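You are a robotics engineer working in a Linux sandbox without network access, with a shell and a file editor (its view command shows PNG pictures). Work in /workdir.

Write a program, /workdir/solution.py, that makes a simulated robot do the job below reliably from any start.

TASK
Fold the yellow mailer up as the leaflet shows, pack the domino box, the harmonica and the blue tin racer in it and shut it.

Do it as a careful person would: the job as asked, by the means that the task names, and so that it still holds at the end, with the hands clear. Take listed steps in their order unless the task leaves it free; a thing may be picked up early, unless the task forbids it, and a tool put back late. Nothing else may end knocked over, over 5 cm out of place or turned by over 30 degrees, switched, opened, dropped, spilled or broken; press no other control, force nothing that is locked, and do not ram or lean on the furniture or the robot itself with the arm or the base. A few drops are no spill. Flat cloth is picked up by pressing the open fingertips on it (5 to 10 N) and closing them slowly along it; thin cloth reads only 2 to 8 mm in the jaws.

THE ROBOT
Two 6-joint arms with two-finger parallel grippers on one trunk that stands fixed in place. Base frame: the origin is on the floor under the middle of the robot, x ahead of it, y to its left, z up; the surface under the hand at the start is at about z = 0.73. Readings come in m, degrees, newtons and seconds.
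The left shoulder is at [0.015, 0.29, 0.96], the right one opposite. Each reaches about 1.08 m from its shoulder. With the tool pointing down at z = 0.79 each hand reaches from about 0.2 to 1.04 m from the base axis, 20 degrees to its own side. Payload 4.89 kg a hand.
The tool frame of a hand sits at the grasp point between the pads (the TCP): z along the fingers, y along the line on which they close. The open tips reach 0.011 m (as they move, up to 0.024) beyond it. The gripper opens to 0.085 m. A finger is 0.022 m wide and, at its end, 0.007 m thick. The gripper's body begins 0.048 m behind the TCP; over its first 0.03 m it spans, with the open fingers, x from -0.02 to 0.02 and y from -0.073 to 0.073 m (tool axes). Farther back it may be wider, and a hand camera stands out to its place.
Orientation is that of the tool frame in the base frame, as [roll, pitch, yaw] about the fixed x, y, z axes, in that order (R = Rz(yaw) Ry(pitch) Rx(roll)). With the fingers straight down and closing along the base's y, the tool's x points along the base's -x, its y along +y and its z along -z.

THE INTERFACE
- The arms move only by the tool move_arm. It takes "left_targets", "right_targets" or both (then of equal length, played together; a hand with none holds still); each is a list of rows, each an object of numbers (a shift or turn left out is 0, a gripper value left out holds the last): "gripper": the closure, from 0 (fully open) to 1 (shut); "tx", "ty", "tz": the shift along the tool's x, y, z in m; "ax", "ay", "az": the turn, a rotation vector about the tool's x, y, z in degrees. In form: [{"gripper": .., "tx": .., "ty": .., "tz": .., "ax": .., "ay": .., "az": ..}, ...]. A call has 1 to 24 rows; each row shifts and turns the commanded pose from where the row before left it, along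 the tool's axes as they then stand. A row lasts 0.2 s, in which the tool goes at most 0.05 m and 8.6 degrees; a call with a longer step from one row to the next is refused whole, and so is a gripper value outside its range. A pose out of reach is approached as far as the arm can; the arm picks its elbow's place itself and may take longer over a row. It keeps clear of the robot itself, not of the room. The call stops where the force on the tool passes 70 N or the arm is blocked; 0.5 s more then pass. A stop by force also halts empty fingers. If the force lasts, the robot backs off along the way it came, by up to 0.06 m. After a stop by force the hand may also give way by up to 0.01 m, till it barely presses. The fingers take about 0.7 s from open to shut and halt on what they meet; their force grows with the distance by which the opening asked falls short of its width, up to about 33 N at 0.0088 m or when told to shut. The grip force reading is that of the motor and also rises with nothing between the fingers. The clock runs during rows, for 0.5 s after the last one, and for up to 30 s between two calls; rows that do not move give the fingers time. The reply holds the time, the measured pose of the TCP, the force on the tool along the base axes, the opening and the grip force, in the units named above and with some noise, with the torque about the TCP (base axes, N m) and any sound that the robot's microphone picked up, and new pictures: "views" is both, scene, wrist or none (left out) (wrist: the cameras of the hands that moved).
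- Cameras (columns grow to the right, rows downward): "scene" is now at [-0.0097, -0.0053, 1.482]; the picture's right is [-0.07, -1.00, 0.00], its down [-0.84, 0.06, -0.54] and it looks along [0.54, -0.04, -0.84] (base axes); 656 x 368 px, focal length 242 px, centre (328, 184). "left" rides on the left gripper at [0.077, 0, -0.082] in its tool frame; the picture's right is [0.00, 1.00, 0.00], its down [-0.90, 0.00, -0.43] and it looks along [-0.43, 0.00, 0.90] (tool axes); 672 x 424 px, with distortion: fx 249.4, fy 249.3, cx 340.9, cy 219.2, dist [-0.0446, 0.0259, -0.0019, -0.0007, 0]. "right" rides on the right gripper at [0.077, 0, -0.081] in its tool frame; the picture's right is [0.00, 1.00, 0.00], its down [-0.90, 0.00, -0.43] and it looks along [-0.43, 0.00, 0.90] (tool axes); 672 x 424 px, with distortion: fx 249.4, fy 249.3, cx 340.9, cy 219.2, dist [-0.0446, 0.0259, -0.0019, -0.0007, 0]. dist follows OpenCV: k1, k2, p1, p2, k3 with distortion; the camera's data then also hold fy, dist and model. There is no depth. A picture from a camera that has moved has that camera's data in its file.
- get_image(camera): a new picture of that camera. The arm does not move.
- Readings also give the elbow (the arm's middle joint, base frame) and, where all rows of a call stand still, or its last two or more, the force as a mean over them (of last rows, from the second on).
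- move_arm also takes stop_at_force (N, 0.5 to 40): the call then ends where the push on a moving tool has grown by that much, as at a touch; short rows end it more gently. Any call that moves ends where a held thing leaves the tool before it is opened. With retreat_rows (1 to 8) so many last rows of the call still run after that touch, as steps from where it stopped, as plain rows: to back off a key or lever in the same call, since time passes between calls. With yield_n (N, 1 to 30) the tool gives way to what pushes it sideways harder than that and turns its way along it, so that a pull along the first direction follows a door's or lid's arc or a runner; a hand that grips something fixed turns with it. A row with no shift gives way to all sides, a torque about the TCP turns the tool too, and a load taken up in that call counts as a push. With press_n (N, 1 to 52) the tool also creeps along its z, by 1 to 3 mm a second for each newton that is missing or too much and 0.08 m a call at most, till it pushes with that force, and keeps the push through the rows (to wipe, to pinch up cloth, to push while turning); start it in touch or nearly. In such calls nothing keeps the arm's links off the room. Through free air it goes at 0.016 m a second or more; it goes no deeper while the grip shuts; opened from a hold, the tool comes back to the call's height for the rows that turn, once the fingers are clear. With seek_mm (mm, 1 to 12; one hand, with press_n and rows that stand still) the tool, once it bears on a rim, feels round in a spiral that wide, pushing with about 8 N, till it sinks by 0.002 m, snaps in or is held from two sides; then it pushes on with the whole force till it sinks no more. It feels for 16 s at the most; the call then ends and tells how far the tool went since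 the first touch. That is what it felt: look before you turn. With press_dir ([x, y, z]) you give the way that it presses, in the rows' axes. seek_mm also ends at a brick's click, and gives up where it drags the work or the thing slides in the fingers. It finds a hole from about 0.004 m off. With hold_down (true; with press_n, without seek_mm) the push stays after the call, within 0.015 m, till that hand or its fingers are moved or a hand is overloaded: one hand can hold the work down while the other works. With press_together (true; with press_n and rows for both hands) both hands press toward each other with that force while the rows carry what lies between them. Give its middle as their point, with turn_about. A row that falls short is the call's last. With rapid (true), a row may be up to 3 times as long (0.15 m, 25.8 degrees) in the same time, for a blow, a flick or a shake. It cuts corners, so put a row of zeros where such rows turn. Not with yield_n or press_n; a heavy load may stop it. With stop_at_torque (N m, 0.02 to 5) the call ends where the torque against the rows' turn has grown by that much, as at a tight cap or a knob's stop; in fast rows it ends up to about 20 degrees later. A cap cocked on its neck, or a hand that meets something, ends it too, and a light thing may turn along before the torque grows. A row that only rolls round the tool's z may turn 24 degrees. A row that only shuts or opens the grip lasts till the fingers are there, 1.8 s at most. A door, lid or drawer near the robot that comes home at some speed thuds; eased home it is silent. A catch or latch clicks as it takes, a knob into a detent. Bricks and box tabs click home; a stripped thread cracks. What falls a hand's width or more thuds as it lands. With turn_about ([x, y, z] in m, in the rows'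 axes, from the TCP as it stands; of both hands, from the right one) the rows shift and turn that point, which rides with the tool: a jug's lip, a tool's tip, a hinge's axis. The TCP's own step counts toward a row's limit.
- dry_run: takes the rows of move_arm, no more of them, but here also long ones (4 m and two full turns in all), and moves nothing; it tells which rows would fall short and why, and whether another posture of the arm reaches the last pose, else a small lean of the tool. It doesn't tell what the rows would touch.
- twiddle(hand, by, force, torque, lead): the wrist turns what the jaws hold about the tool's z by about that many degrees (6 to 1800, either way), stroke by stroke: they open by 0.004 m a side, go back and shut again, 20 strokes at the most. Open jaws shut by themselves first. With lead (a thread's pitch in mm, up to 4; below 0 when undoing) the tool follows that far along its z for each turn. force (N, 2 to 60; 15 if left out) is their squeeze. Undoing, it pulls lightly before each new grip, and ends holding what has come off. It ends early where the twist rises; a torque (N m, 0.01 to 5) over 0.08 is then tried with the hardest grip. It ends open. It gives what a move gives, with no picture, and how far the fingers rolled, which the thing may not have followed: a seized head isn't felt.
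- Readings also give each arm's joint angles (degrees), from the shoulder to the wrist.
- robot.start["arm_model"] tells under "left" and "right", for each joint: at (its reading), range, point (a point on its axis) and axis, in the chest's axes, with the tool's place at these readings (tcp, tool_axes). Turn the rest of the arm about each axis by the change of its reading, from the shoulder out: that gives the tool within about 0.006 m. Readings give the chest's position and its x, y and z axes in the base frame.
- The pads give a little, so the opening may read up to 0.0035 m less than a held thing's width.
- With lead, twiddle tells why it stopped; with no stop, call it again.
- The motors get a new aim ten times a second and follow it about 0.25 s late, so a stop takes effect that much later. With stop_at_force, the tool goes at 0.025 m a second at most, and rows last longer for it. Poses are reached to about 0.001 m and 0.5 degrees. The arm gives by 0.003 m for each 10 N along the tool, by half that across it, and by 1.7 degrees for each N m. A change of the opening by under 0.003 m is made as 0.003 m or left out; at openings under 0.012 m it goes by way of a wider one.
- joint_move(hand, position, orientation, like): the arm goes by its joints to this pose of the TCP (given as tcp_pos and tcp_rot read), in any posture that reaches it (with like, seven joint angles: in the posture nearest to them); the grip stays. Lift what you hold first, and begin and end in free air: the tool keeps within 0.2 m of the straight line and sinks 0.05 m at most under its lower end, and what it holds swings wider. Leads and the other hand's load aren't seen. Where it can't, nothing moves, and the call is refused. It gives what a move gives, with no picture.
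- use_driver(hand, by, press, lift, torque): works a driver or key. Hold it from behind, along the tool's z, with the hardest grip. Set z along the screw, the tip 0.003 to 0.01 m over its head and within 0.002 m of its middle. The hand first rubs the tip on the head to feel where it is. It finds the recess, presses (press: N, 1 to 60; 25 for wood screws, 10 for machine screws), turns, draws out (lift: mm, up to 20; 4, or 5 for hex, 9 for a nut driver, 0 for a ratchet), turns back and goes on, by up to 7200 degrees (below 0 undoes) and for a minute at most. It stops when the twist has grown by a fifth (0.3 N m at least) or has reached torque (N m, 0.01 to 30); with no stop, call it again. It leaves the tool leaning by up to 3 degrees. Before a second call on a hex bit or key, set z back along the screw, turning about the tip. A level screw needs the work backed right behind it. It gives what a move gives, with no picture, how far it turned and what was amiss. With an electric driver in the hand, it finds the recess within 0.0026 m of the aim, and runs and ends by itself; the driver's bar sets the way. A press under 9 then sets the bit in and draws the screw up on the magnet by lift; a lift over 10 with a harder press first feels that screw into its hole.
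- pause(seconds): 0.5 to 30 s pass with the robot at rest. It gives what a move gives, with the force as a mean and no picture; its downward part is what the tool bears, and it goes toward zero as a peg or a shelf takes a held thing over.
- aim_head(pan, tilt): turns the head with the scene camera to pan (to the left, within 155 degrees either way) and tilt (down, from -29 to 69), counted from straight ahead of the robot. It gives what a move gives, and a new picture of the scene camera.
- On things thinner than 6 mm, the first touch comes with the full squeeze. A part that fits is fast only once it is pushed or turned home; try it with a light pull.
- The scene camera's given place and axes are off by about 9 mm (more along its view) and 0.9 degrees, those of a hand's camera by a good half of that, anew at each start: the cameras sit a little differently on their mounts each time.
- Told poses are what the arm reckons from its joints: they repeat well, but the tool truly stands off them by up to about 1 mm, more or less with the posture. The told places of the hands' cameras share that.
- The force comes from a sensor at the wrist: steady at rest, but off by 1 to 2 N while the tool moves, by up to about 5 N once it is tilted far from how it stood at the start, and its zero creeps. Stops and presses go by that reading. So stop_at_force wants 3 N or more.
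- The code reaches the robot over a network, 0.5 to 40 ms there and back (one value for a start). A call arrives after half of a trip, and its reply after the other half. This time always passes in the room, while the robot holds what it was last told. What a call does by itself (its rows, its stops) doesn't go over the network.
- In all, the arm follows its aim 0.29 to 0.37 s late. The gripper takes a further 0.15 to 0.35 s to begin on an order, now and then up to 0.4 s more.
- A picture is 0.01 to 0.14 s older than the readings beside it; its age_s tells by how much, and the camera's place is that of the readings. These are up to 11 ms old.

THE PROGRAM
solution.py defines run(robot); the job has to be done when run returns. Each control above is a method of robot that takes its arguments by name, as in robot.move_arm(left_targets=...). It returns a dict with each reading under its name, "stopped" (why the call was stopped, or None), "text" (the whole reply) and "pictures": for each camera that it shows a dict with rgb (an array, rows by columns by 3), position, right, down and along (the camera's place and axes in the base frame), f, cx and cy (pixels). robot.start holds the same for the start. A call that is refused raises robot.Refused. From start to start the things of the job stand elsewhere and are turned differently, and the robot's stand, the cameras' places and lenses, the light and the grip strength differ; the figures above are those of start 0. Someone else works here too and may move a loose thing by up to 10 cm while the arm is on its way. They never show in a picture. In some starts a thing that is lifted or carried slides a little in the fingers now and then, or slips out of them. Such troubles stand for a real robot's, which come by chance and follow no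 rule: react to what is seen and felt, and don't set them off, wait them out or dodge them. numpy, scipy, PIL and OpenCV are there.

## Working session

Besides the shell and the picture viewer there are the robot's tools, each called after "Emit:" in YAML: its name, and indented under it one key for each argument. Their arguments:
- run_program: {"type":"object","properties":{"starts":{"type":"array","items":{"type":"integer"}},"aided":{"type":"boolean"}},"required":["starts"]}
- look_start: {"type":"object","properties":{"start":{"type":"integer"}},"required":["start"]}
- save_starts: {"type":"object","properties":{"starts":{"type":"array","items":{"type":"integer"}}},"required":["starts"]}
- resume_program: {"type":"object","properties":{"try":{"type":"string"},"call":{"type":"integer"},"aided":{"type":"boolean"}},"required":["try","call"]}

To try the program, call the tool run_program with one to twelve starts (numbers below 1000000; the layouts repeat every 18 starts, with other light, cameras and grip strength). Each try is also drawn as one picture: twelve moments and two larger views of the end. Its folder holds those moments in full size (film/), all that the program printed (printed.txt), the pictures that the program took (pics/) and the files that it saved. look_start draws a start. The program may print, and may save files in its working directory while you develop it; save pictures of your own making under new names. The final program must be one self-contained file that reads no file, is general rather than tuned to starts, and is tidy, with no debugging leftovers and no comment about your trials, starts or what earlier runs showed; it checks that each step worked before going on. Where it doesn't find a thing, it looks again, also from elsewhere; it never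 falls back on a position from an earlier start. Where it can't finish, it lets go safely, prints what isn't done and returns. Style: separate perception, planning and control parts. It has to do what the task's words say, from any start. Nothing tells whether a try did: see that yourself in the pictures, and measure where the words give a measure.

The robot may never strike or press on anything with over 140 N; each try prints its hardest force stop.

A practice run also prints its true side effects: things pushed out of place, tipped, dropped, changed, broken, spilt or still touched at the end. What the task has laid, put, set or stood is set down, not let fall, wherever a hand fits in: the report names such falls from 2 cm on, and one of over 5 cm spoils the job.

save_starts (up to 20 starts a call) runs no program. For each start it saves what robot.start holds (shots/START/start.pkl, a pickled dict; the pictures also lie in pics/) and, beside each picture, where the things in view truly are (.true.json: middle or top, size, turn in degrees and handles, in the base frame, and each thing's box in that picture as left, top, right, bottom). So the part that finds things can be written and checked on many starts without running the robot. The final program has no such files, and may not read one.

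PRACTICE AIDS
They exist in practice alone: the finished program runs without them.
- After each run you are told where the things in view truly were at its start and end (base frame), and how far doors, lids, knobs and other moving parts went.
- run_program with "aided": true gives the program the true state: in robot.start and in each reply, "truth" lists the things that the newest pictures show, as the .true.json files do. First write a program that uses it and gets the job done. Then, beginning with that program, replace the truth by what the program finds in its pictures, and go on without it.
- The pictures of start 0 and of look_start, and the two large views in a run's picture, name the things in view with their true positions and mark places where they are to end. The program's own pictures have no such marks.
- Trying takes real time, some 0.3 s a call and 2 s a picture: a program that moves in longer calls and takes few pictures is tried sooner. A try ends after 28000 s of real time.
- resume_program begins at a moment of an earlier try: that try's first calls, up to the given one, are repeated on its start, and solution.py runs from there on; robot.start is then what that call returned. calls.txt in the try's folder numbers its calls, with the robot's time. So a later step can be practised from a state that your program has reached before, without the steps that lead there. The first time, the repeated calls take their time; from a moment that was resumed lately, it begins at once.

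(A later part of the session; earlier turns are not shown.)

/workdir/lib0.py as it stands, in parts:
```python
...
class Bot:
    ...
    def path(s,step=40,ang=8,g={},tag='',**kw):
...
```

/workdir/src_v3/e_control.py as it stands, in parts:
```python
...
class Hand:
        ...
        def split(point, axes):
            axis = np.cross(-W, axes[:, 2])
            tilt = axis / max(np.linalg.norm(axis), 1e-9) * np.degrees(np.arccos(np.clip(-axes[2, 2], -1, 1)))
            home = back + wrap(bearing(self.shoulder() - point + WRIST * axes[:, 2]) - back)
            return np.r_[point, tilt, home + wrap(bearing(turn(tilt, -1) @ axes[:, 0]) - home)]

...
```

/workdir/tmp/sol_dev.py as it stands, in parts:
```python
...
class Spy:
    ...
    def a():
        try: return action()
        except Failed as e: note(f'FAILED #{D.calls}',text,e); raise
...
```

Emit:
run_program:
  starts: [200,201,202,203,204,205]

```text
start 200: the program ran to its end; ended at 897 s after 474 calls; force stops 0; side effects: none; picture: runs/071_start200/film.png
truly, at the start (base frame, m): yellow mailer middle [0.412, 0.2, 0.731], turned -100.0 degrees; domino box middle [0.67, -0.196, 0.748], turned 62.0 degrees; yellow mailer inside top [0.416, 0.2, 0.733], turned -100.0 degrees; harmonica middle [0.525, -0.108, 0.748], turned 63.0 degrees; blue tin racer middle [0.593, -0.149, 0.748], turned 53.0 degrees; yellow mailer left back ear middle [0.526, 0.309, 0.731], turned to 0.0 degrees (shut 90.0, open 0.0); yellow mailer left lid wing middle [0.617, 0.281, 0.731], turned to 0.0 degrees (shut 90.0, open 0.0); yellow mailer left wall top middle [0.443, 0.37, 0.731], turned to 0.0 degrees (shut 90.0, open 0.0); yellow mailer left outer wall middle [0.436, 0.334, 0.731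], turned to 0.0 degrees (shut 90.0, open 0.0); yellow mailer left inner wall middle [0.449, 0.404, 0.731], turned to 0.0 degrees (shut 90.0, open 0.0); yellow mailer back wall middle [0.504, 0.183, 0.731], turned to -0.0 degrees (shut 90.0, open 0.0); posting board middle [0.61, -0.16, 0.734], turned 59.0 degrees; yellow mailer lid middle [0.595, 0.167, 0.731], turned to -0.0 degrees (shut 90.0, open 0.0); yellow mailer left front ear middle [0.344, 0.343, 0.731], turned to -0.0 degrees (shut 90.0, open 0.0); yellow mailer tuck flap middle [0.682, 0.151, 0.731], turned to -0.0 degrees (shut 90.0, open 0.0); yellow mailer front wall middle [0.32, 0.217, 0.731], turned to 0.0 degrees (shut 90.0, open 0.0)
truly, at the end (base frame, m): yellow mailer left wall top middle [0.439, 0.321, 0.797], turned to 90.1 degrees (shut 90.0, open 0.0); yellow mailer right wall top middle [0.417, 0.122, 0.797], turned to 90.1 degrees (shut 90.0, open 0.0); yellow mailer left lid wing middle [0.439, 0.313, 0.771], turned to 89.1 degrees (shut 90.0, open 0.0); yellow mailer right lid wing middle [0.419, 0.129, 0.771], turned to 89.1 degrees (shut 90.0, open 0.0); yellow mailer left outer wall middle [0.439, 0.324, 0.764], turned to 89.6 degrees (shut 90.0, open 0.0); yellow mailer right outer wall middle [0.416, 0.118, 0.764], turned to 89.6 degrees (shut 90.0, open 0.0); yellow mailer left inner wall middle [0.438, 0.317, 0.764], turned to 89.3 degrees (shut 90.0, open 0.0); yellow mailer right inner wall middle [0.417, 0.125, 0.764], turned to 89.3 degrees (shut 90.0, open 0.0); yellow mailer lid middle [0.429, 0.221, 0.795], turned to 91.1 degrees (shut 90.0, open 0.0); yellow mailer back wall middle [0.489, 0.215, 0.764], turned to 90.6 degrees (shut 90.0, open 0.0); yellow mailer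 tuck flap middle [0.369, 0.227, 0.764], turned to 88.5 degrees (shut 90.0, open 0.0); yellow mailer front wall middle [0.366, 0.228, 0.764], turned to 89.8 degrees (shut 90.0, open 0.0); posting board middle [0.61, -0.16, 0.734], turned 59.0 degrees
truly, parts that move: yellow mailer left back ear turns from 90 (shut) to 0 (open) degrees: 0 at the start, -71.9 to 153.4 on the way, 89.6 at the end; yellow mailer left lid wing turns from 90 (shut) to 0 (open) degrees: 0 at the start, 0 to 147.7 on the way, 89.1 at the end; yellow mailer left wall top turns from 90 (shut) to 0 (open) degrees: 0 at the start, -3 to 92.1 on the way, 90.1 at the end; yellow mailer left outer wall turns from 90 (shut) to 0 (open) degrees: 0 at the start, -0.1 to 90.4 on the way, 89.6 at the end; yellow mailer left inner wall turns from 90 (shut) to 0 (open) degrees: 0 at the start, 0 to 124.7 on the way, 89.3 at the end; yellow mailer back wall turns from 90 (shut) to 0 (open) degrees: -0 at the start, -0.1 to 159.1 on the way, 90.6 at the end; yellow mailer lid turns from 90 (shut) to 0 (open) degrees: -0 at the start, -82.8 to 91.1 on the way, 91.1 at the end; yellow mailer left front ear turns from 90 (shut) to 0 (open) degrees: -0 at the start, -71.3 to 150 on the way, 89.5 at the end
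The mailer is folded, packed and shut.

start 201: the program ran to its end; ended at 828 s after 434 calls; force stops 0; side effects: none; picture: runs/071_start201/film.png
truly, at the start (base frame, m): yellow mailer middle [0.439, 0.201, 0.731], turned -104.0 degrees; domino box middle [0.551, -0.22, 0.748], turned -64.0 degrees; yellow mailer inside top [0.443, 0.2, 0.733], turned -104.0 degrees; harmonica middle [0.708, -0.153, 0.748], turned -63.0 degrees; blue tin racer middle [0.634, -0.184, 0.748], turned -73.0 degrees; posting board middle [0.616, -0.192, 0.734], turned -67.0 degrees; yellow mailer back wall middle [0.531, 0.179, 0.731], turned to -0.0 degrees (shut 90.0, open 0.0); yellow mailer right inner wall middle [0.39, 0.0, 0.731], turned to 0.0 degrees (shut 90.0, open 0.0); yellow mailer lid middle [0.62, 0.157, 0.731], turned to -0.0 degrees (shut 90.0, open 0.0); yellow mailer right lid wing middle [0.594, 0.044, 0.731], turned to 0.0 degrees (shut 90.0, open 0.0); yellow mailer right back ear middle [0.499, 0.055, 0.731], turned to 0.0 degrees (shut 90.0, open 0.0); yellow mailer left back ear middle [0.559, 0.303, 0.731], turned to 0.0 degrees (shut 90.0, open 0.0); yellow mailer right wall top middle [0.398, 0.034, 0.731], turned to 0.0 degrees (shut 90.0, open 0.0); yellow mailer left lid wing middle [0.648, 0.27, 0.731], turned to 0.0 degrees (shut 90.0, open 0.0); yellow mailer left outer wall middle [0.471, 0.333, 0.731], turned to 0.0 degrees (shut 90.0, open 0.0); yellow mailer right outer wall middle [0.407, 0.069, 0.731], turned to 0.0 degrees (shut 90.0, open 0.0)
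truly, at the end (base frame, m): yellow mailer left wall top middle [0.454, 0.272, 0.797], turned to 90.2 degrees (shut 90.0, open 0.0); yellow mailer right wall top middle [0.422, 0.074, 0.797], turned to 89.9 degrees (shut 90.0, open 0.0); yellow mailer left lid wing middle [0.453, 0.264, 0.771], turned to 89.1 degrees (shut 90.0, open 0.0); yellow mailer right lid wing middle [0.424, 0.082, 0.771], turned to 89.1 degrees (shut 90.0, open 0.0); yellow mailer left outer wall middle [0.454, 0.275, 0.764], turned to 89.6 degrees (shut 90.0, open 0.0); yellow mailer right outer wall middle [0.421, 0.071, 0.764], turned to 89.6 degrees (shut 90.0, open 0.0); yellow mailer left inner wall middle [0.453, 0.268, 0.764], turned to 89.2 degrees (shut 90.0, open 0.0); yellow mailer right inner wall middle [0.423, 0.078, 0.765], turned to 89.5 degrees (shut 90.0, open 0.0); yellow mailer lid middle [0.438, 0.173, 0.795], turned to 90.5 degrees (shut 90.0, open 0.0); yellow mailer back wall middle [0.498, 0.163, 0.764], turned to 90.9 degrees (shut 90.0, open 0.0); yellow mailer tuck flap middle [0.38, 0.182, 0.764], turned to 89.2 degrees (shut 90.0, open 0.0); yellow mailer front wall middle [0.377, 0.183, 0.764], turned to 89.4 degrees (shut 90.0, open 0.0); posting board middle [0.616, -0.192, 0.734], turned -67.0 degrees; mailer leaflet middle [0.896, 0.171, 0.863], turned -80.0 degrees
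truly, parts that move: yellow mailer back wall turns from 90 (shut) to 0 (open) degrees: -0 at the start, -0.1 to 159.6 on the way, 90.9 at the end; yellow mailer right inner wall turns from 90 (shut) to 0 (open) degrees: 0 at the start, 0 to 140.1 on the way, 89.5 at the end; yellow mailer lid turns from 90 (shut) to 0 (open) degrees: -0 at the start, -82.9 to 90.5 on the way, 90.5 at the end; yellow mailer right lid wing turns from 90 (shut) to 0 (open) degrees: 0 at the start, -3.1 to 147.1 on the way, 89.1 at the end; yellow mailer right back ear turns from 90 (shut) to 0 (open) degrees: 0 at the start, -73.3 to 155.7 on the way, 89.6 at the end; yellow mailer left back ear turns from 90 (shut) to 0 (open) degrees: 0 at the start, -73.3 to 152.4 on the way, 89.6 at the end; yellow mailer right wall top turns from 90 (shut) to 0 (open) degrees: 0 at the start, -3.3 to 92.1 on the way, 89.9 at the end; yellow mailer left lid wing turns from 90 (shut) to 0 (open) degrees: 0 at the start, 0 to 147 on the way, 89.1 at the end
The mailer is folded, packed and shut.

start 202: the program ran to its end; ended at 865 s after 459 calls; force stops 0; side effects: none; picture: runs/071_start202/film.png
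truly, at the start (base frame, m): yellow mailer middle [0.517, 0.148, 0.731], turned -83.0 degrees; domino box middle [0.713, -0.161, 0.748], turned 125.0 degrees; yellow mailer inside top [0.521, 0.149, 0.733], turned -83.0 degrees; harmonica middle [0.568, -0.25, 0.748], turned 126.0 degrees; blue tin racer middle [0.636, -0.208, 0.748], turned 116.0 degrees; yellow mailer back wall middle [0.61, 0.159, 0.731], turned to -0.0 degrees (shut 90.0, open 0.0); yellow mailer lid middle [0.702, 0.17, 0.731], turned to -0.0 degrees (shut 90.0, open 0.0); yellow mailer left back ear middle [0.594, 0.286, 0.731], turned to 0.0 degrees (shut 90.0, open 0.0); yellow mailer left lid wing middle [0.689, 0.286, 0.731], turned to 0.0 degrees (shut 90.0, open 0.0); yellow mailer right back ear middle [0.624, 0.032, 0.731], turned to 0.0 degrees (shut 90.0, open 0.0); yellow mailer left outer wall middle [0.501, 0.283, 0.731], turned to 0.0 degrees (shut 90.0, open 0.0); yellow mailer right lid wing middle [0.716, 0.055, 0.731], turned to 0.0 degrees (shut 90.0, open 0.0); yellow mailer tuck flap middle [0.79, 0.181, 0.731], turned to -0.0 degrees (shut 90.0, open 0.0); yellow mailer left wall top middle [0.496, 0.319, 0.731], turned to 0.0 degrees (shut 90.0, open 0.0); yellow mailer right outer wall middle [0.533, 0.013, 0.731], turned to 0.0 degrees (shut 90.0, open 0.0); yellow mailer front wall middle [0.424, 0.137, 0.731], turned to 0.0 degrees (shut 90.0, open 0.0)
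truly, at the end (base frame, m): yellow mailer right wall top middle [0.491, 0.056, 0.797], turned to 88.9 degrees (shut 90.0, open 0.0); yellow mailer left wall top middle [0.505, 0.256, 0.797], turned to 89.8 degrees (shut 90.0, open 0.0); yellow mailer right lid wing middle [0.492, 0.064, 0.771], turned to 89.1 degrees (shut 90.0, open 0.0); yellow mailer left lid wing middle [0.505, 0.248, 0.771], turned to 89.1 degrees (shut 90.0, open 0.0); yellow mailer right outer wall middle [0.491, 0.053, 0.764], turned to 89.6 degrees (shut 90.0, open 0.0); yellow mailer left outer wall middle [0.506, 0.259, 0.764], turned to 89.6 degrees (shut 90.0, open 0.0); yellow mailer right inner wall middle [0.491, 0.06, 0.765], turned to 90.4 degrees (shut 90.0, open 0.0); yellow mailer left inner wall middle [0.505, 0.252, 0.765], turned to 89.5 degrees (shut 90.0, open 0.0); yellow mailer lid middle [0.499, 0.156, 0.795], turned to 90.2 degrees (shut 90.0, open 0.0); yellow mailer back wall middle [0.559, 0.152, 0.764], turned to 91.0 degrees (shut 90.0, open 0.0); yellow mailer tuck flap middle [0.439, 0.16, 0.765], turned to 89.4 degrees (shut 90.0, open 0.0); yellow mailer front wall middle [0.437, 0.16, 0.764], turned to 89.4 degrees (shut 90.0, open 0.0); posting board middle [0.651, -0.2, 0.734], turned 123.0 degrees; mailer leaflet middle [0.934, 0.048, 0.863], turned -89.0 degrees
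truly, parts that move: yellow mailer back wall turns from 90 (shut) to 0 (open) degrees: -0 at the start, -0.1 to 159.6 on the way, 91 at the end; yellow mailer lid turns from 90 (shut) to 0 (open) degrees: -0 at the start, -82 to 90.2 on the way, 90.2 at the end; yellow mailer left back ear turns from 90 (shut) to 0 (open) degrees: 0 at the start, -73.3 to 152.9 on the way, 89.6 at the end; yellow mailer left lid wing turns from 90 (shut) to 0 (open) degrees: 0 at the start, 0 to 147.9 on the way, 89.1 at the end; yellow mailer right back ear turns from 90 (shut) to 0 (open) degrees: 0 at the start, -73.3 to 154.8 on the way, 89.6 at the end; yellow mailer left outer wall turns from 90 (shut) to 0 (open) degrees: 0 at the start, -0.1 to 90.4 on the way, 89.6 at the end; yellow mailer right lid wing turns from 90 (shut) to 0 (open) degrees: 0 at the start, -3.5 to 146.6 on the way, 89.1 at the end; yellow mailer tuck flap turns from 90 (shut) to 0 (open) degrees: -0 at the start, -32.5 to 109.6 on the way, 89.4 at the end
packing: the thing slipped from the fingers
The mailer is folded, packed and shut.

start 203: the program ran to its end; ended at 877 s after 458 calls; force stops 0; side effects: none; picture: runs/071_start203/film.png
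truly, at the start (base frame, m): yellow mailer middle [0.409, 0.246, 0.731], turned -53.0 degrees; domino box middle [0.51, -0.055, 0.748], turned -177.0 degrees; yellow mailer inside top [0.412, 0.249, 0.733], turned -53.0 degrees; harmonica middle [0.511, -0.225, 0.748], turned -176.0 degrees; blue tin racer middle [0.51, -0.145, 0.748], turned 174.0 degrees; posting board middle [0.51, -0.125, 0.734], turned -180.0 degrees; yellow mailer right lid wing middle [0.628, 0.266, 0.731], turned to 0.0 degrees (shut 90.0, open 0.0); yellow mailer right inner wall middle [0.533, 0.081, 0.731], turned to 0.0 degrees (shut 90.0, open 0.0); yellow mailer lid middle [0.558, 0.358, 0.731], turned to -0.0 degrees (shut 90.0, open 0.0); yellow mailer tuck flap middle [0.629, 0.412, 0.731], turned to -0.0 degrees (shut 90.0, open 0.0); mailer leaflet middle [0.879, 0.246, 0.863], turned -82.0 degrees; yellow mailer right wall top middle [0.512, 0.109, 0.731], turned to 0.0 degrees (shut 90.0, open 0.0); yellow mailer right back ear middle [0.559, 0.2, 0.731], turned to 0.0 degrees (shut 90.0, open 0.0); yellow mailer back wall middle [0.484, 0.303, 0.731], turned to -0.0 degrees (shut 90.0, open 0.0); yellow mailer right front ear middle [0.411, 0.089, 0.731], turned to -0.0 degrees (shut 90.0, open 0.0); yellow mailer right outer wall middle [0.49, 0.137, 0.731], turned to 0.0 degrees (shut 90.0, open 0.0)
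truly, at the end (base frame, m): yellow mailer left wall top middle [0.435, 0.342, 0.797], turned to 89.6 degrees (shut 90.0, open 0.0); yellow mailer right wall top middle [0.497, 0.151, 0.797], turned to 88.4 degrees (shut 90.0, open 0.0); yellow mailer left lid wing middle [0.438, 0.334, 0.771], turned to 89.1 degrees (shut 90.0, open 0.0); yellow mailer left outer wall middle [0.434, 0.345, 0.764], turned to 89.6 degrees (shut 90.0, open 0.0); yellow mailer right lid wing middle [0.494, 0.159, 0.771], turned to 89.1 degrees (shut 90.0, open 0.0); yellow mailer right outer wall middle [0.498, 0.148, 0.764], turned to 89.6 degrees (shut 90.0, open 0.0); yellow mailer left inner wall middle [0.436, 0.338, 0.765], turned to 89.8 degrees (shut 90.0, open 0.0); yellow mailer right inner wall middle [0.495, 0.155, 0.765], turned to 91.0 degrees (shut 90.0, open 0.0); yellow mailer lid middle [0.466, 0.246, 0.795], turned to 90.4 degrees (shut 90.0, open 0.0); yellow mailer back wall middle [0.524, 0.265, 0.764], turned to 90.8 degrees (shut 90.0, open 0.0); yellow mailer tuck flap middle [0.41, 0.228, 0.765], turned to 89.2 degrees (shut 90.0, open 0.0); yellow mailer front wall middle [0.407, 0.227, 0.764], turned to 89.5 degrees (shut 90.0, open 0.0); posting board middle [0.51, -0.125, 0.734], turned -180.0 degrees; mailer leaflet middle [0.879, 0.246, 0.863], turned -82.0 degrees
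truly, parts that move: yellow mailer right lid wing turns from 90 (shut) to 0 (open) degrees: 0 at the start, -3.8 to 146.9 on the way, 89.1 at the end; yellow mailer right inner wall turns from 90 (shut) to 0 (open) degrees: 0 at the start, 0 to 139.3 on the way, 91 at the end; yellow mailer lid turns from 90 (shut) to 0 (open) degrees: -0 at the start, -82.8 to 90.4 on the way, 90.4 at the end; yellow mailer tuck flap turns from 90 (shut) to 0 (open) degrees: -0 at the start, -31.7 to 109.8 on the way, 89.2 at the end; yellow mailer right wall top turns from 90 (shut) to 0 (open) degrees: 0 at the start, -2.8 to 90.8 on the way, 88.4 at the end; yellow mailer right back ear turns from 90 (shut) to 0 (open) degrees: 0 at the start, -72.4 to 154.7 on the way, 89.6 at the end; yellow mailer back wall turns from 90 (shut) to 0 (open) degrees: -0 at the start, -0.1 to 159.3 on the way, 90.8 at the end; yellow mailer right front ear turns from 90 (shut) to 0 (open) degrees: -0 at the start, -71.2 to 151.9 on the way, 89.5 at the end
The mailer is folded, packed and shut.

start 204: the program ran to its end; ended at 832 s after 429 calls; force stops 0; side effects: none; picture: runs/071_start204/film.png
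truly, at the start (base frame, m): yellow mailer middle [0.455, 0.099, 0.731], turned -93.0 degrees; domino box middle [0.377, -0.25, 0.748], turned -103.0 degrees; yellow mailer inside top [0.459, 0.099, 0.733], turned -93.0 degrees; harmonica middle [0.541, -0.297, 0.748], turned -102.0 degrees; blue tin racer middle [0.464, -0.275, 0.748], turned -112.0 degrees; yellow mailer back wall middle [0.549, 0.094, 0.731], turned to -0.0 degrees (shut 90.0, open 0.0); posting board middle [0.445, -0.27, 0.734], turned -106.0 degrees; yellow mailer lid middle [0.641, 0.09, 0.731], turned to -0.0 degrees (shut 90.0, open 0.0); yellow mailer left back ear middle [0.554, 0.222, 0.731], turned to 0.0 degrees (shut 90.0, open 0.0); yellow mailer right back ear middle [0.541, -0.033, 0.731], turned to 0.0 degrees (shut 90.0, open 0.0); yellow mailer left lid wing middle [0.648, 0.206, 0.731], turned to 0.0 degrees (shut 90.0, open 0.0); yellow mailer right lid wing middle [0.636, -0.026, 0.731], turned to 0.0 degrees (shut 90.0, open 0.0); yellow mailer left outer wall middle [0.462, 0.235, 0.731], turned to 0.0 degrees (shut 90.0, open 0.0); yellow mailer right outer wall middle [0.448, -0.037, 0.731], turned to 0.0 degrees (shut 90.0, open 0.0); yellow mailer tuck flap middle [0.73, 0.085, 0.731], turned to -0.0 degrees (shut 90.0, open 0.0); yellow mailer front wall middle [0.361, 0.104, 0.731], turned to 0.0 degrees (shut 90.0, open 0.0)
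truly, at the end (base frame, m): yellow mailer left wall top middle [0.462, 0.216, 0.797], turned to 89.4 degrees (shut 90.0, open 0.0); yellow mailer right wall top middle [0.46, 0.016, 0.797], turned to 89.6 degrees (shut 90.0, open 0.0); yellow mailer left lid wing middle [0.463, 0.209, 0.771], turned to 89.1 degrees (shut 90.0, open 0.0); yellow mailer left outer wall middle [0.462, 0.22, 0.764], turned to 89.6 degrees (shut 90.0, open 0.0); yellow mailer right lid wing middle [0.46, 0.024, 0.771], turned to 89.1 degrees (shut 90.0, open 0.0); yellow mailer right outer wall middle [0.46, 0.013, 0.764], turned to 89.6 degrees (shut 90.0, open 0.0); yellow mailer left inner wall middle [0.462, 0.213, 0.765], turned to 90.0 degrees (shut 90.0, open 0.0); yellow mailer right inner wall middle [0.46, 0.02, 0.765], turned to 89.8 degrees (shut 90.0, open 0.0); yellow mailer lid middle [0.462, 0.116, 0.795], turned to 90.6 degrees (shut 90.0, open 0.0); yellow mailer back wall middle [0.522, 0.115, 0.764], turned to 90.7 degrees (shut 90.0, open 0.0); yellow mailer tuck flap middle [0.402, 0.117, 0.765], turned to 89.1 degrees (shut 90.0, open 0.0); yellow mailer front wall middle [0.399, 0.117, 0.764], turned to 89.5 degrees (shut 90.0, open 0.0); posting board middle [0.445, -0.27, 0.734], turned -106.0 degrees
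truly, parts that move: yellow mailer back wall turns from 90 (shut) to 0 (open) degrees: -0 at the start, -0.1 to 158.4 on the way, 90.7 at the end; yellow mailer lid turns from 90 (shut) to 0 (open) degrees: -0 at the start, -81.7 to 90.6 on the way, 90.6 at the end; yellow mailer left back ear turns from 90 (shut) to 0 (open) degrees: 0 at the start, -69.7 to 153.1 on the way, 89.6 at the end; yellow mailer right back ear turns from 90 (shut) to 0 (open) degrees: 0 at the start, -69.7 to 153.3 on the way, 89.6 at the end; yellow mailer left lid wing turns from 90 (shut) to 0 (open) degrees: 0 at the start, 0 to 146.9 on the way, 89.1 at the end; yellow mailer right lid wing turns from 90 (shut) to 0 (open) degrees: 0 at the start, -4 to 147 on the way, 89.1 at the end; yellow mailer left outer wall turns from 90 (shut) to 0 (open) degrees: 0 at the start, 0 to 90.5 on the way, 89.6 at the end; yellow mailer right outer wall turns from 90 (shut) to 0 (open) degrees: 0 at the start, -0.2 to 90.5 on the way, 89.6 at the end
The mailer is folded, packed and shut.

start 205: the program ran to its end; ended at 857 s after 435 calls; force stops 0; side effects: none; picture: runs/071_start205/film.png
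truly, at the start (base frame, m): yellow mailer middle [0.416, 0.045, 0.731], turned -75.0 degrees; domino box middle [0.602, -0.309, 0.748], turned 106.0 degrees; yellow mailer inside top [0.419, 0.046, 0.733], turned -75.0 degrees; harmonica middle [0.436, -0.348, 0.748], turned 107.0 degrees; blue tin racer middle [0.514, -0.33, 0.748], turned 97.0 degrees; yellow mailer lid middle [0.595, 0.095, 0.731], turned to -0.0 degrees (shut 90.0, open 0.0); yellow mailer back wall middle [0.506, 0.07, 0.731], turned to -0.0 degrees (shut 90.0, open 0.0); yellow mailer tuck flap middle [0.681, 0.118, 0.731], turned to -0.0 degrees (shut 90.0, open 0.0); posting board middle [0.534, -0.326, 0.734], turned 103.0 degrees; yellow mailer right lid wing middle [0.627, -0.017, 0.731], turned to 0.0 degrees (shut 90.0, open 0.0); yellow mailer left lid wing middle [0.565, 0.207, 0.731], turned to 0.0 degrees (shut 90.0, open 0.0); yellow mailer right back ear middle [0.539, -0.053, 0.731], turned to 0.0 degrees (shut 90.0, open 0.0); yellow mailer left back ear middle [0.471, 0.193, 0.731], turned to 0.0 degrees (shut 90.0, open 0.0); mailer leaflet middle [0.899, 0.099, 0.863], turned -86.0 degrees; yellow mailer right outer wall middle [0.451, -0.086, 0.731], turned to 0.0 degrees (shut 90.0, open 0.0); yellow mailer left outer wall middle [0.38, 0.177, 0.731], turned to 0.0 degrees (shut 90.0, open 0.0)
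truly, at the end (base frame, m): yellow mailer left wall top middle [0.442, 0.146, 0.797], turned to 89.3 degrees (shut 90.0, open 0.0); yellow mailer right wall top middle [0.446, -0.055, 0.797], turned to 89.7 degrees (shut 90.0, open 0.0); yellow mailer left lid wing middle [0.443, 0.138, 0.771], turned to 89.1 degrees (shut 90.0, open 0.0); yellow mailer left outer wall middle [0.442, 0.149, 0.764], turned to 89.6 degrees (shut 90.0, open 0.0); yellow mailer right lid wing middle [0.446, -0.047, 0.771], turned to 89.1 degrees (shut 90.0, open 0.0); yellow mailer right outer wall middle [0.446, -0.058, 0.764], turned to 89.6 degrees (shut 90.0, open 0.0); yellow mailer left inner wall middle [0.442, 0.142, 0.765], turned to 90.1 degrees (shut 90.0, open 0.0); yellow mailer right inner wall middle [0.446, -0.051, 0.765], turned to 89.7 degrees (shut 90.0, open 0.0); yellow mailer right front ear middle [0.412, -0.055, 0.763], turned to 89.5 degrees (shut 90.0, open 0.0); yellow mailer lid middle [0.445, 0.045, 0.795], turned to 90.5 degrees (shut 90.0, open 0.0); yellow mailer back wall middle [0.505, 0.046, 0.764], turned to 91.0 degrees (shut 90.0, open 0.0); yellow mailer tuck flap middle [0.385, 0.044, 0.764], turned to 89.1 degrees (shut 90.0, open 0.0); yellow mailer front wall middle [0.382, 0.044, 0.764], turned to 89.4 degrees (shut 90.0, open 0.0); posting board middle [0.534, -0.326, 0.734], turned 103.0 degrees; mailer leaflet middle [0.899, 0.099, 0.863], turned -86.0 degrees
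truly, parts that move: yellow mailer lid turns from 90 (shut) to 0 (open) degrees: -0 at the start, -81.5 to 90.5 on the way, 90.5 at the end; yellow mailer back wall turns from 90 (shut) to 0 (open) degrees: -0 at the start, -0.1 to 158.1 on the way, 91 at the end; yellow mailer tuck flap turns from 90 (shut) to 0 (open) degrees: -0 at the start, -31.8 to 107.3 on the way, 89.1 at the end; yellow mailer right lid wing turns from 90 (shut) to 0 (open) degrees: 0 at the start, -3.9 to 146.8 on the way, 89.1 at the end; yellow mailer left lid wing turns from 90 (shut) to 0 (open) degrees: 0 at the start, 0 to 147 on the way, 89.1 at the end; yellow mailer right back ear turns from 90 (shut) to 0 (open) degrees: 0 at the start, -68.7 to 155.2 on the way, 89.6 at the end; yellow mailer left back ear turns from 90 (shut) to 0 (open) degrees: 0 at the start, -68.7 to 153.9 on the way, 89.6 at the end; yellow mailer right outer wall turns from 90 (shut) to 0 (open) degrees: 0 at the start, -1.2 to 90.5 on the way, 89.6 at the end
The mailer is folded, packed and shut.
```

```bash
cd /workdir; ls runs/071_start202; ls runs/071_start202/pics | grep png | tail -50 | tr '\n' ' '; tail -5 runs/071_start202/calls.txt | cut -c1-200; grep -n "get_image" runs/071_start202/calls.txt | tail -45 | cut -c1-100 | head -20
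```

```text
calls.txt
film
film.png
pics
printed.txt
solution.py
306_right.png 314_scene.png 315_left.png 322_right.png 323_scene.png 327_right.png 330_right.png 338_scene.png 339_left.png 346_right.png 347_scene.png 351_right.png 354_right.png 367_right.png 368_scene.png 372_right.png 376_right.png 377_scene.png 381_right.png 384_right.png 392_scene.png 393_left.png 400_right.png 401_scene.png 404_scene.png 405_left.png 406_right.png 411_scene.png 412_right.png 424_scene.png 425_left.png 426_right.png 427_scene.png 428_left.png 429_right.png 434_scene.png 435_left.png 447_scene.png 448_left.png 449_right.png 454_scene.png 455_left.png 467_scene.png 468_left.png 469_right.png 474_scene.png 475_left.png 492_scene.png 493_left.png 494_right.png 455 861.0 s move_arm
456 864.6 s move_arm
457 864.7 s get_image
458 864.7 s get_image
459 864.7 s get_image
292:292 571.0 s get_image
295:295 573.9 s get_image
303:303 587.5 s get_image
304:304 587.5 s get_image
311:311 599.7 s get_image
312:312 599.7 s get_image
316:316 605.4 s get_image
319:319 608.5 s get_image
332:332 628.2 s get_image
333:333 628.2 s get_image
337:337 635.4 s get_image
341:341 643.1 s get_image
342:342 643.2 s get_image
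346:346 648.8 s get_image
349:349 655.0 s get_image
357:357 669.5 s get_image
358:358 669.5 s get_image
365:365 681.5 s get_image
366:366 681.5 s get_image
369:369 685.9 s get_image
```

View /workdir/runs/071_start202/film.png

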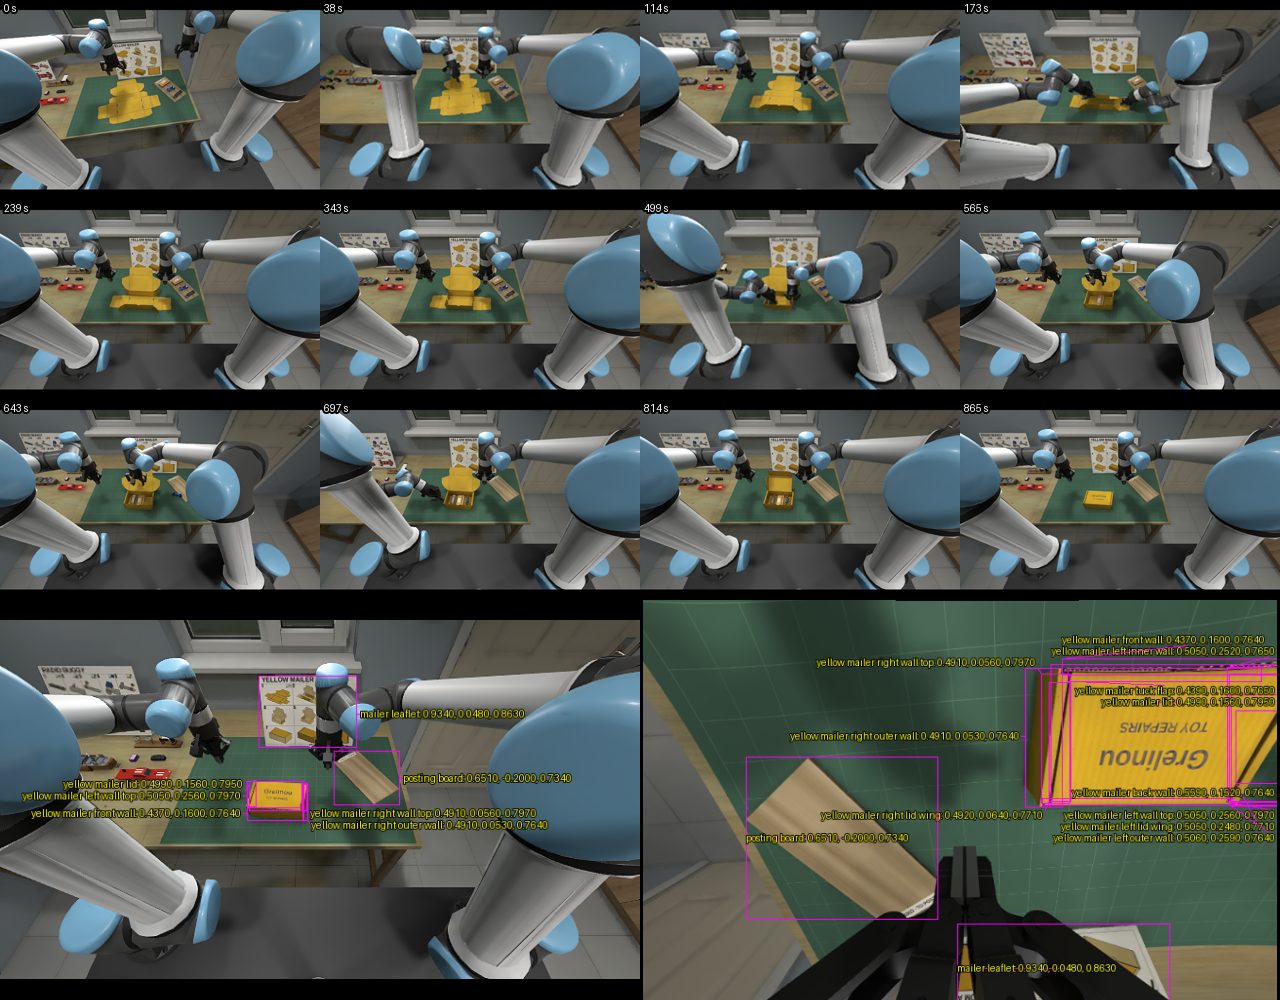

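```bash
cd /workdir && cat > tmp/inbox.py <<'E'
import sys,glob,os,re
from PIL import Image,ImageDraw
runs=sorted(sum([glob.glob(f'runs/{a}_start*') for a in sys.argv[1:]],[]))
ims=[]
for r in runs:
    fs={int(os.path.basename(f).split('_')[0]):f for f in glob.glob(r+'/pics/*.png') if not os.path.basename(f).startswith('000')}
    c=[n for n in sorted(fs) if fs[n].endswith('right.png') and fs.get(n+1,'').endswith('scene.png') and not fs.get(n-1,'').endswith(('left.png','scene.png'))]
    if not c: continue
    im=Image.open(fs[c[-1]]).convert('RGB').crop((130,0,550,300))
    ImageDraw.Draw(im).text((4,4),os.path.basename(r)+' '+str(c[-1]),fill=(255,255,255))
    ims.append(im)
M=Image.new('RGB',(420*3,300*((len(ims)+2)//3)))
for k,im in enumerate(ims): M.paste(im,(420*(k%3),300*(k//3)))
M.save('tmp/a.png')
E
python tmp/inbox.py 071
```

```text
(no output)
```

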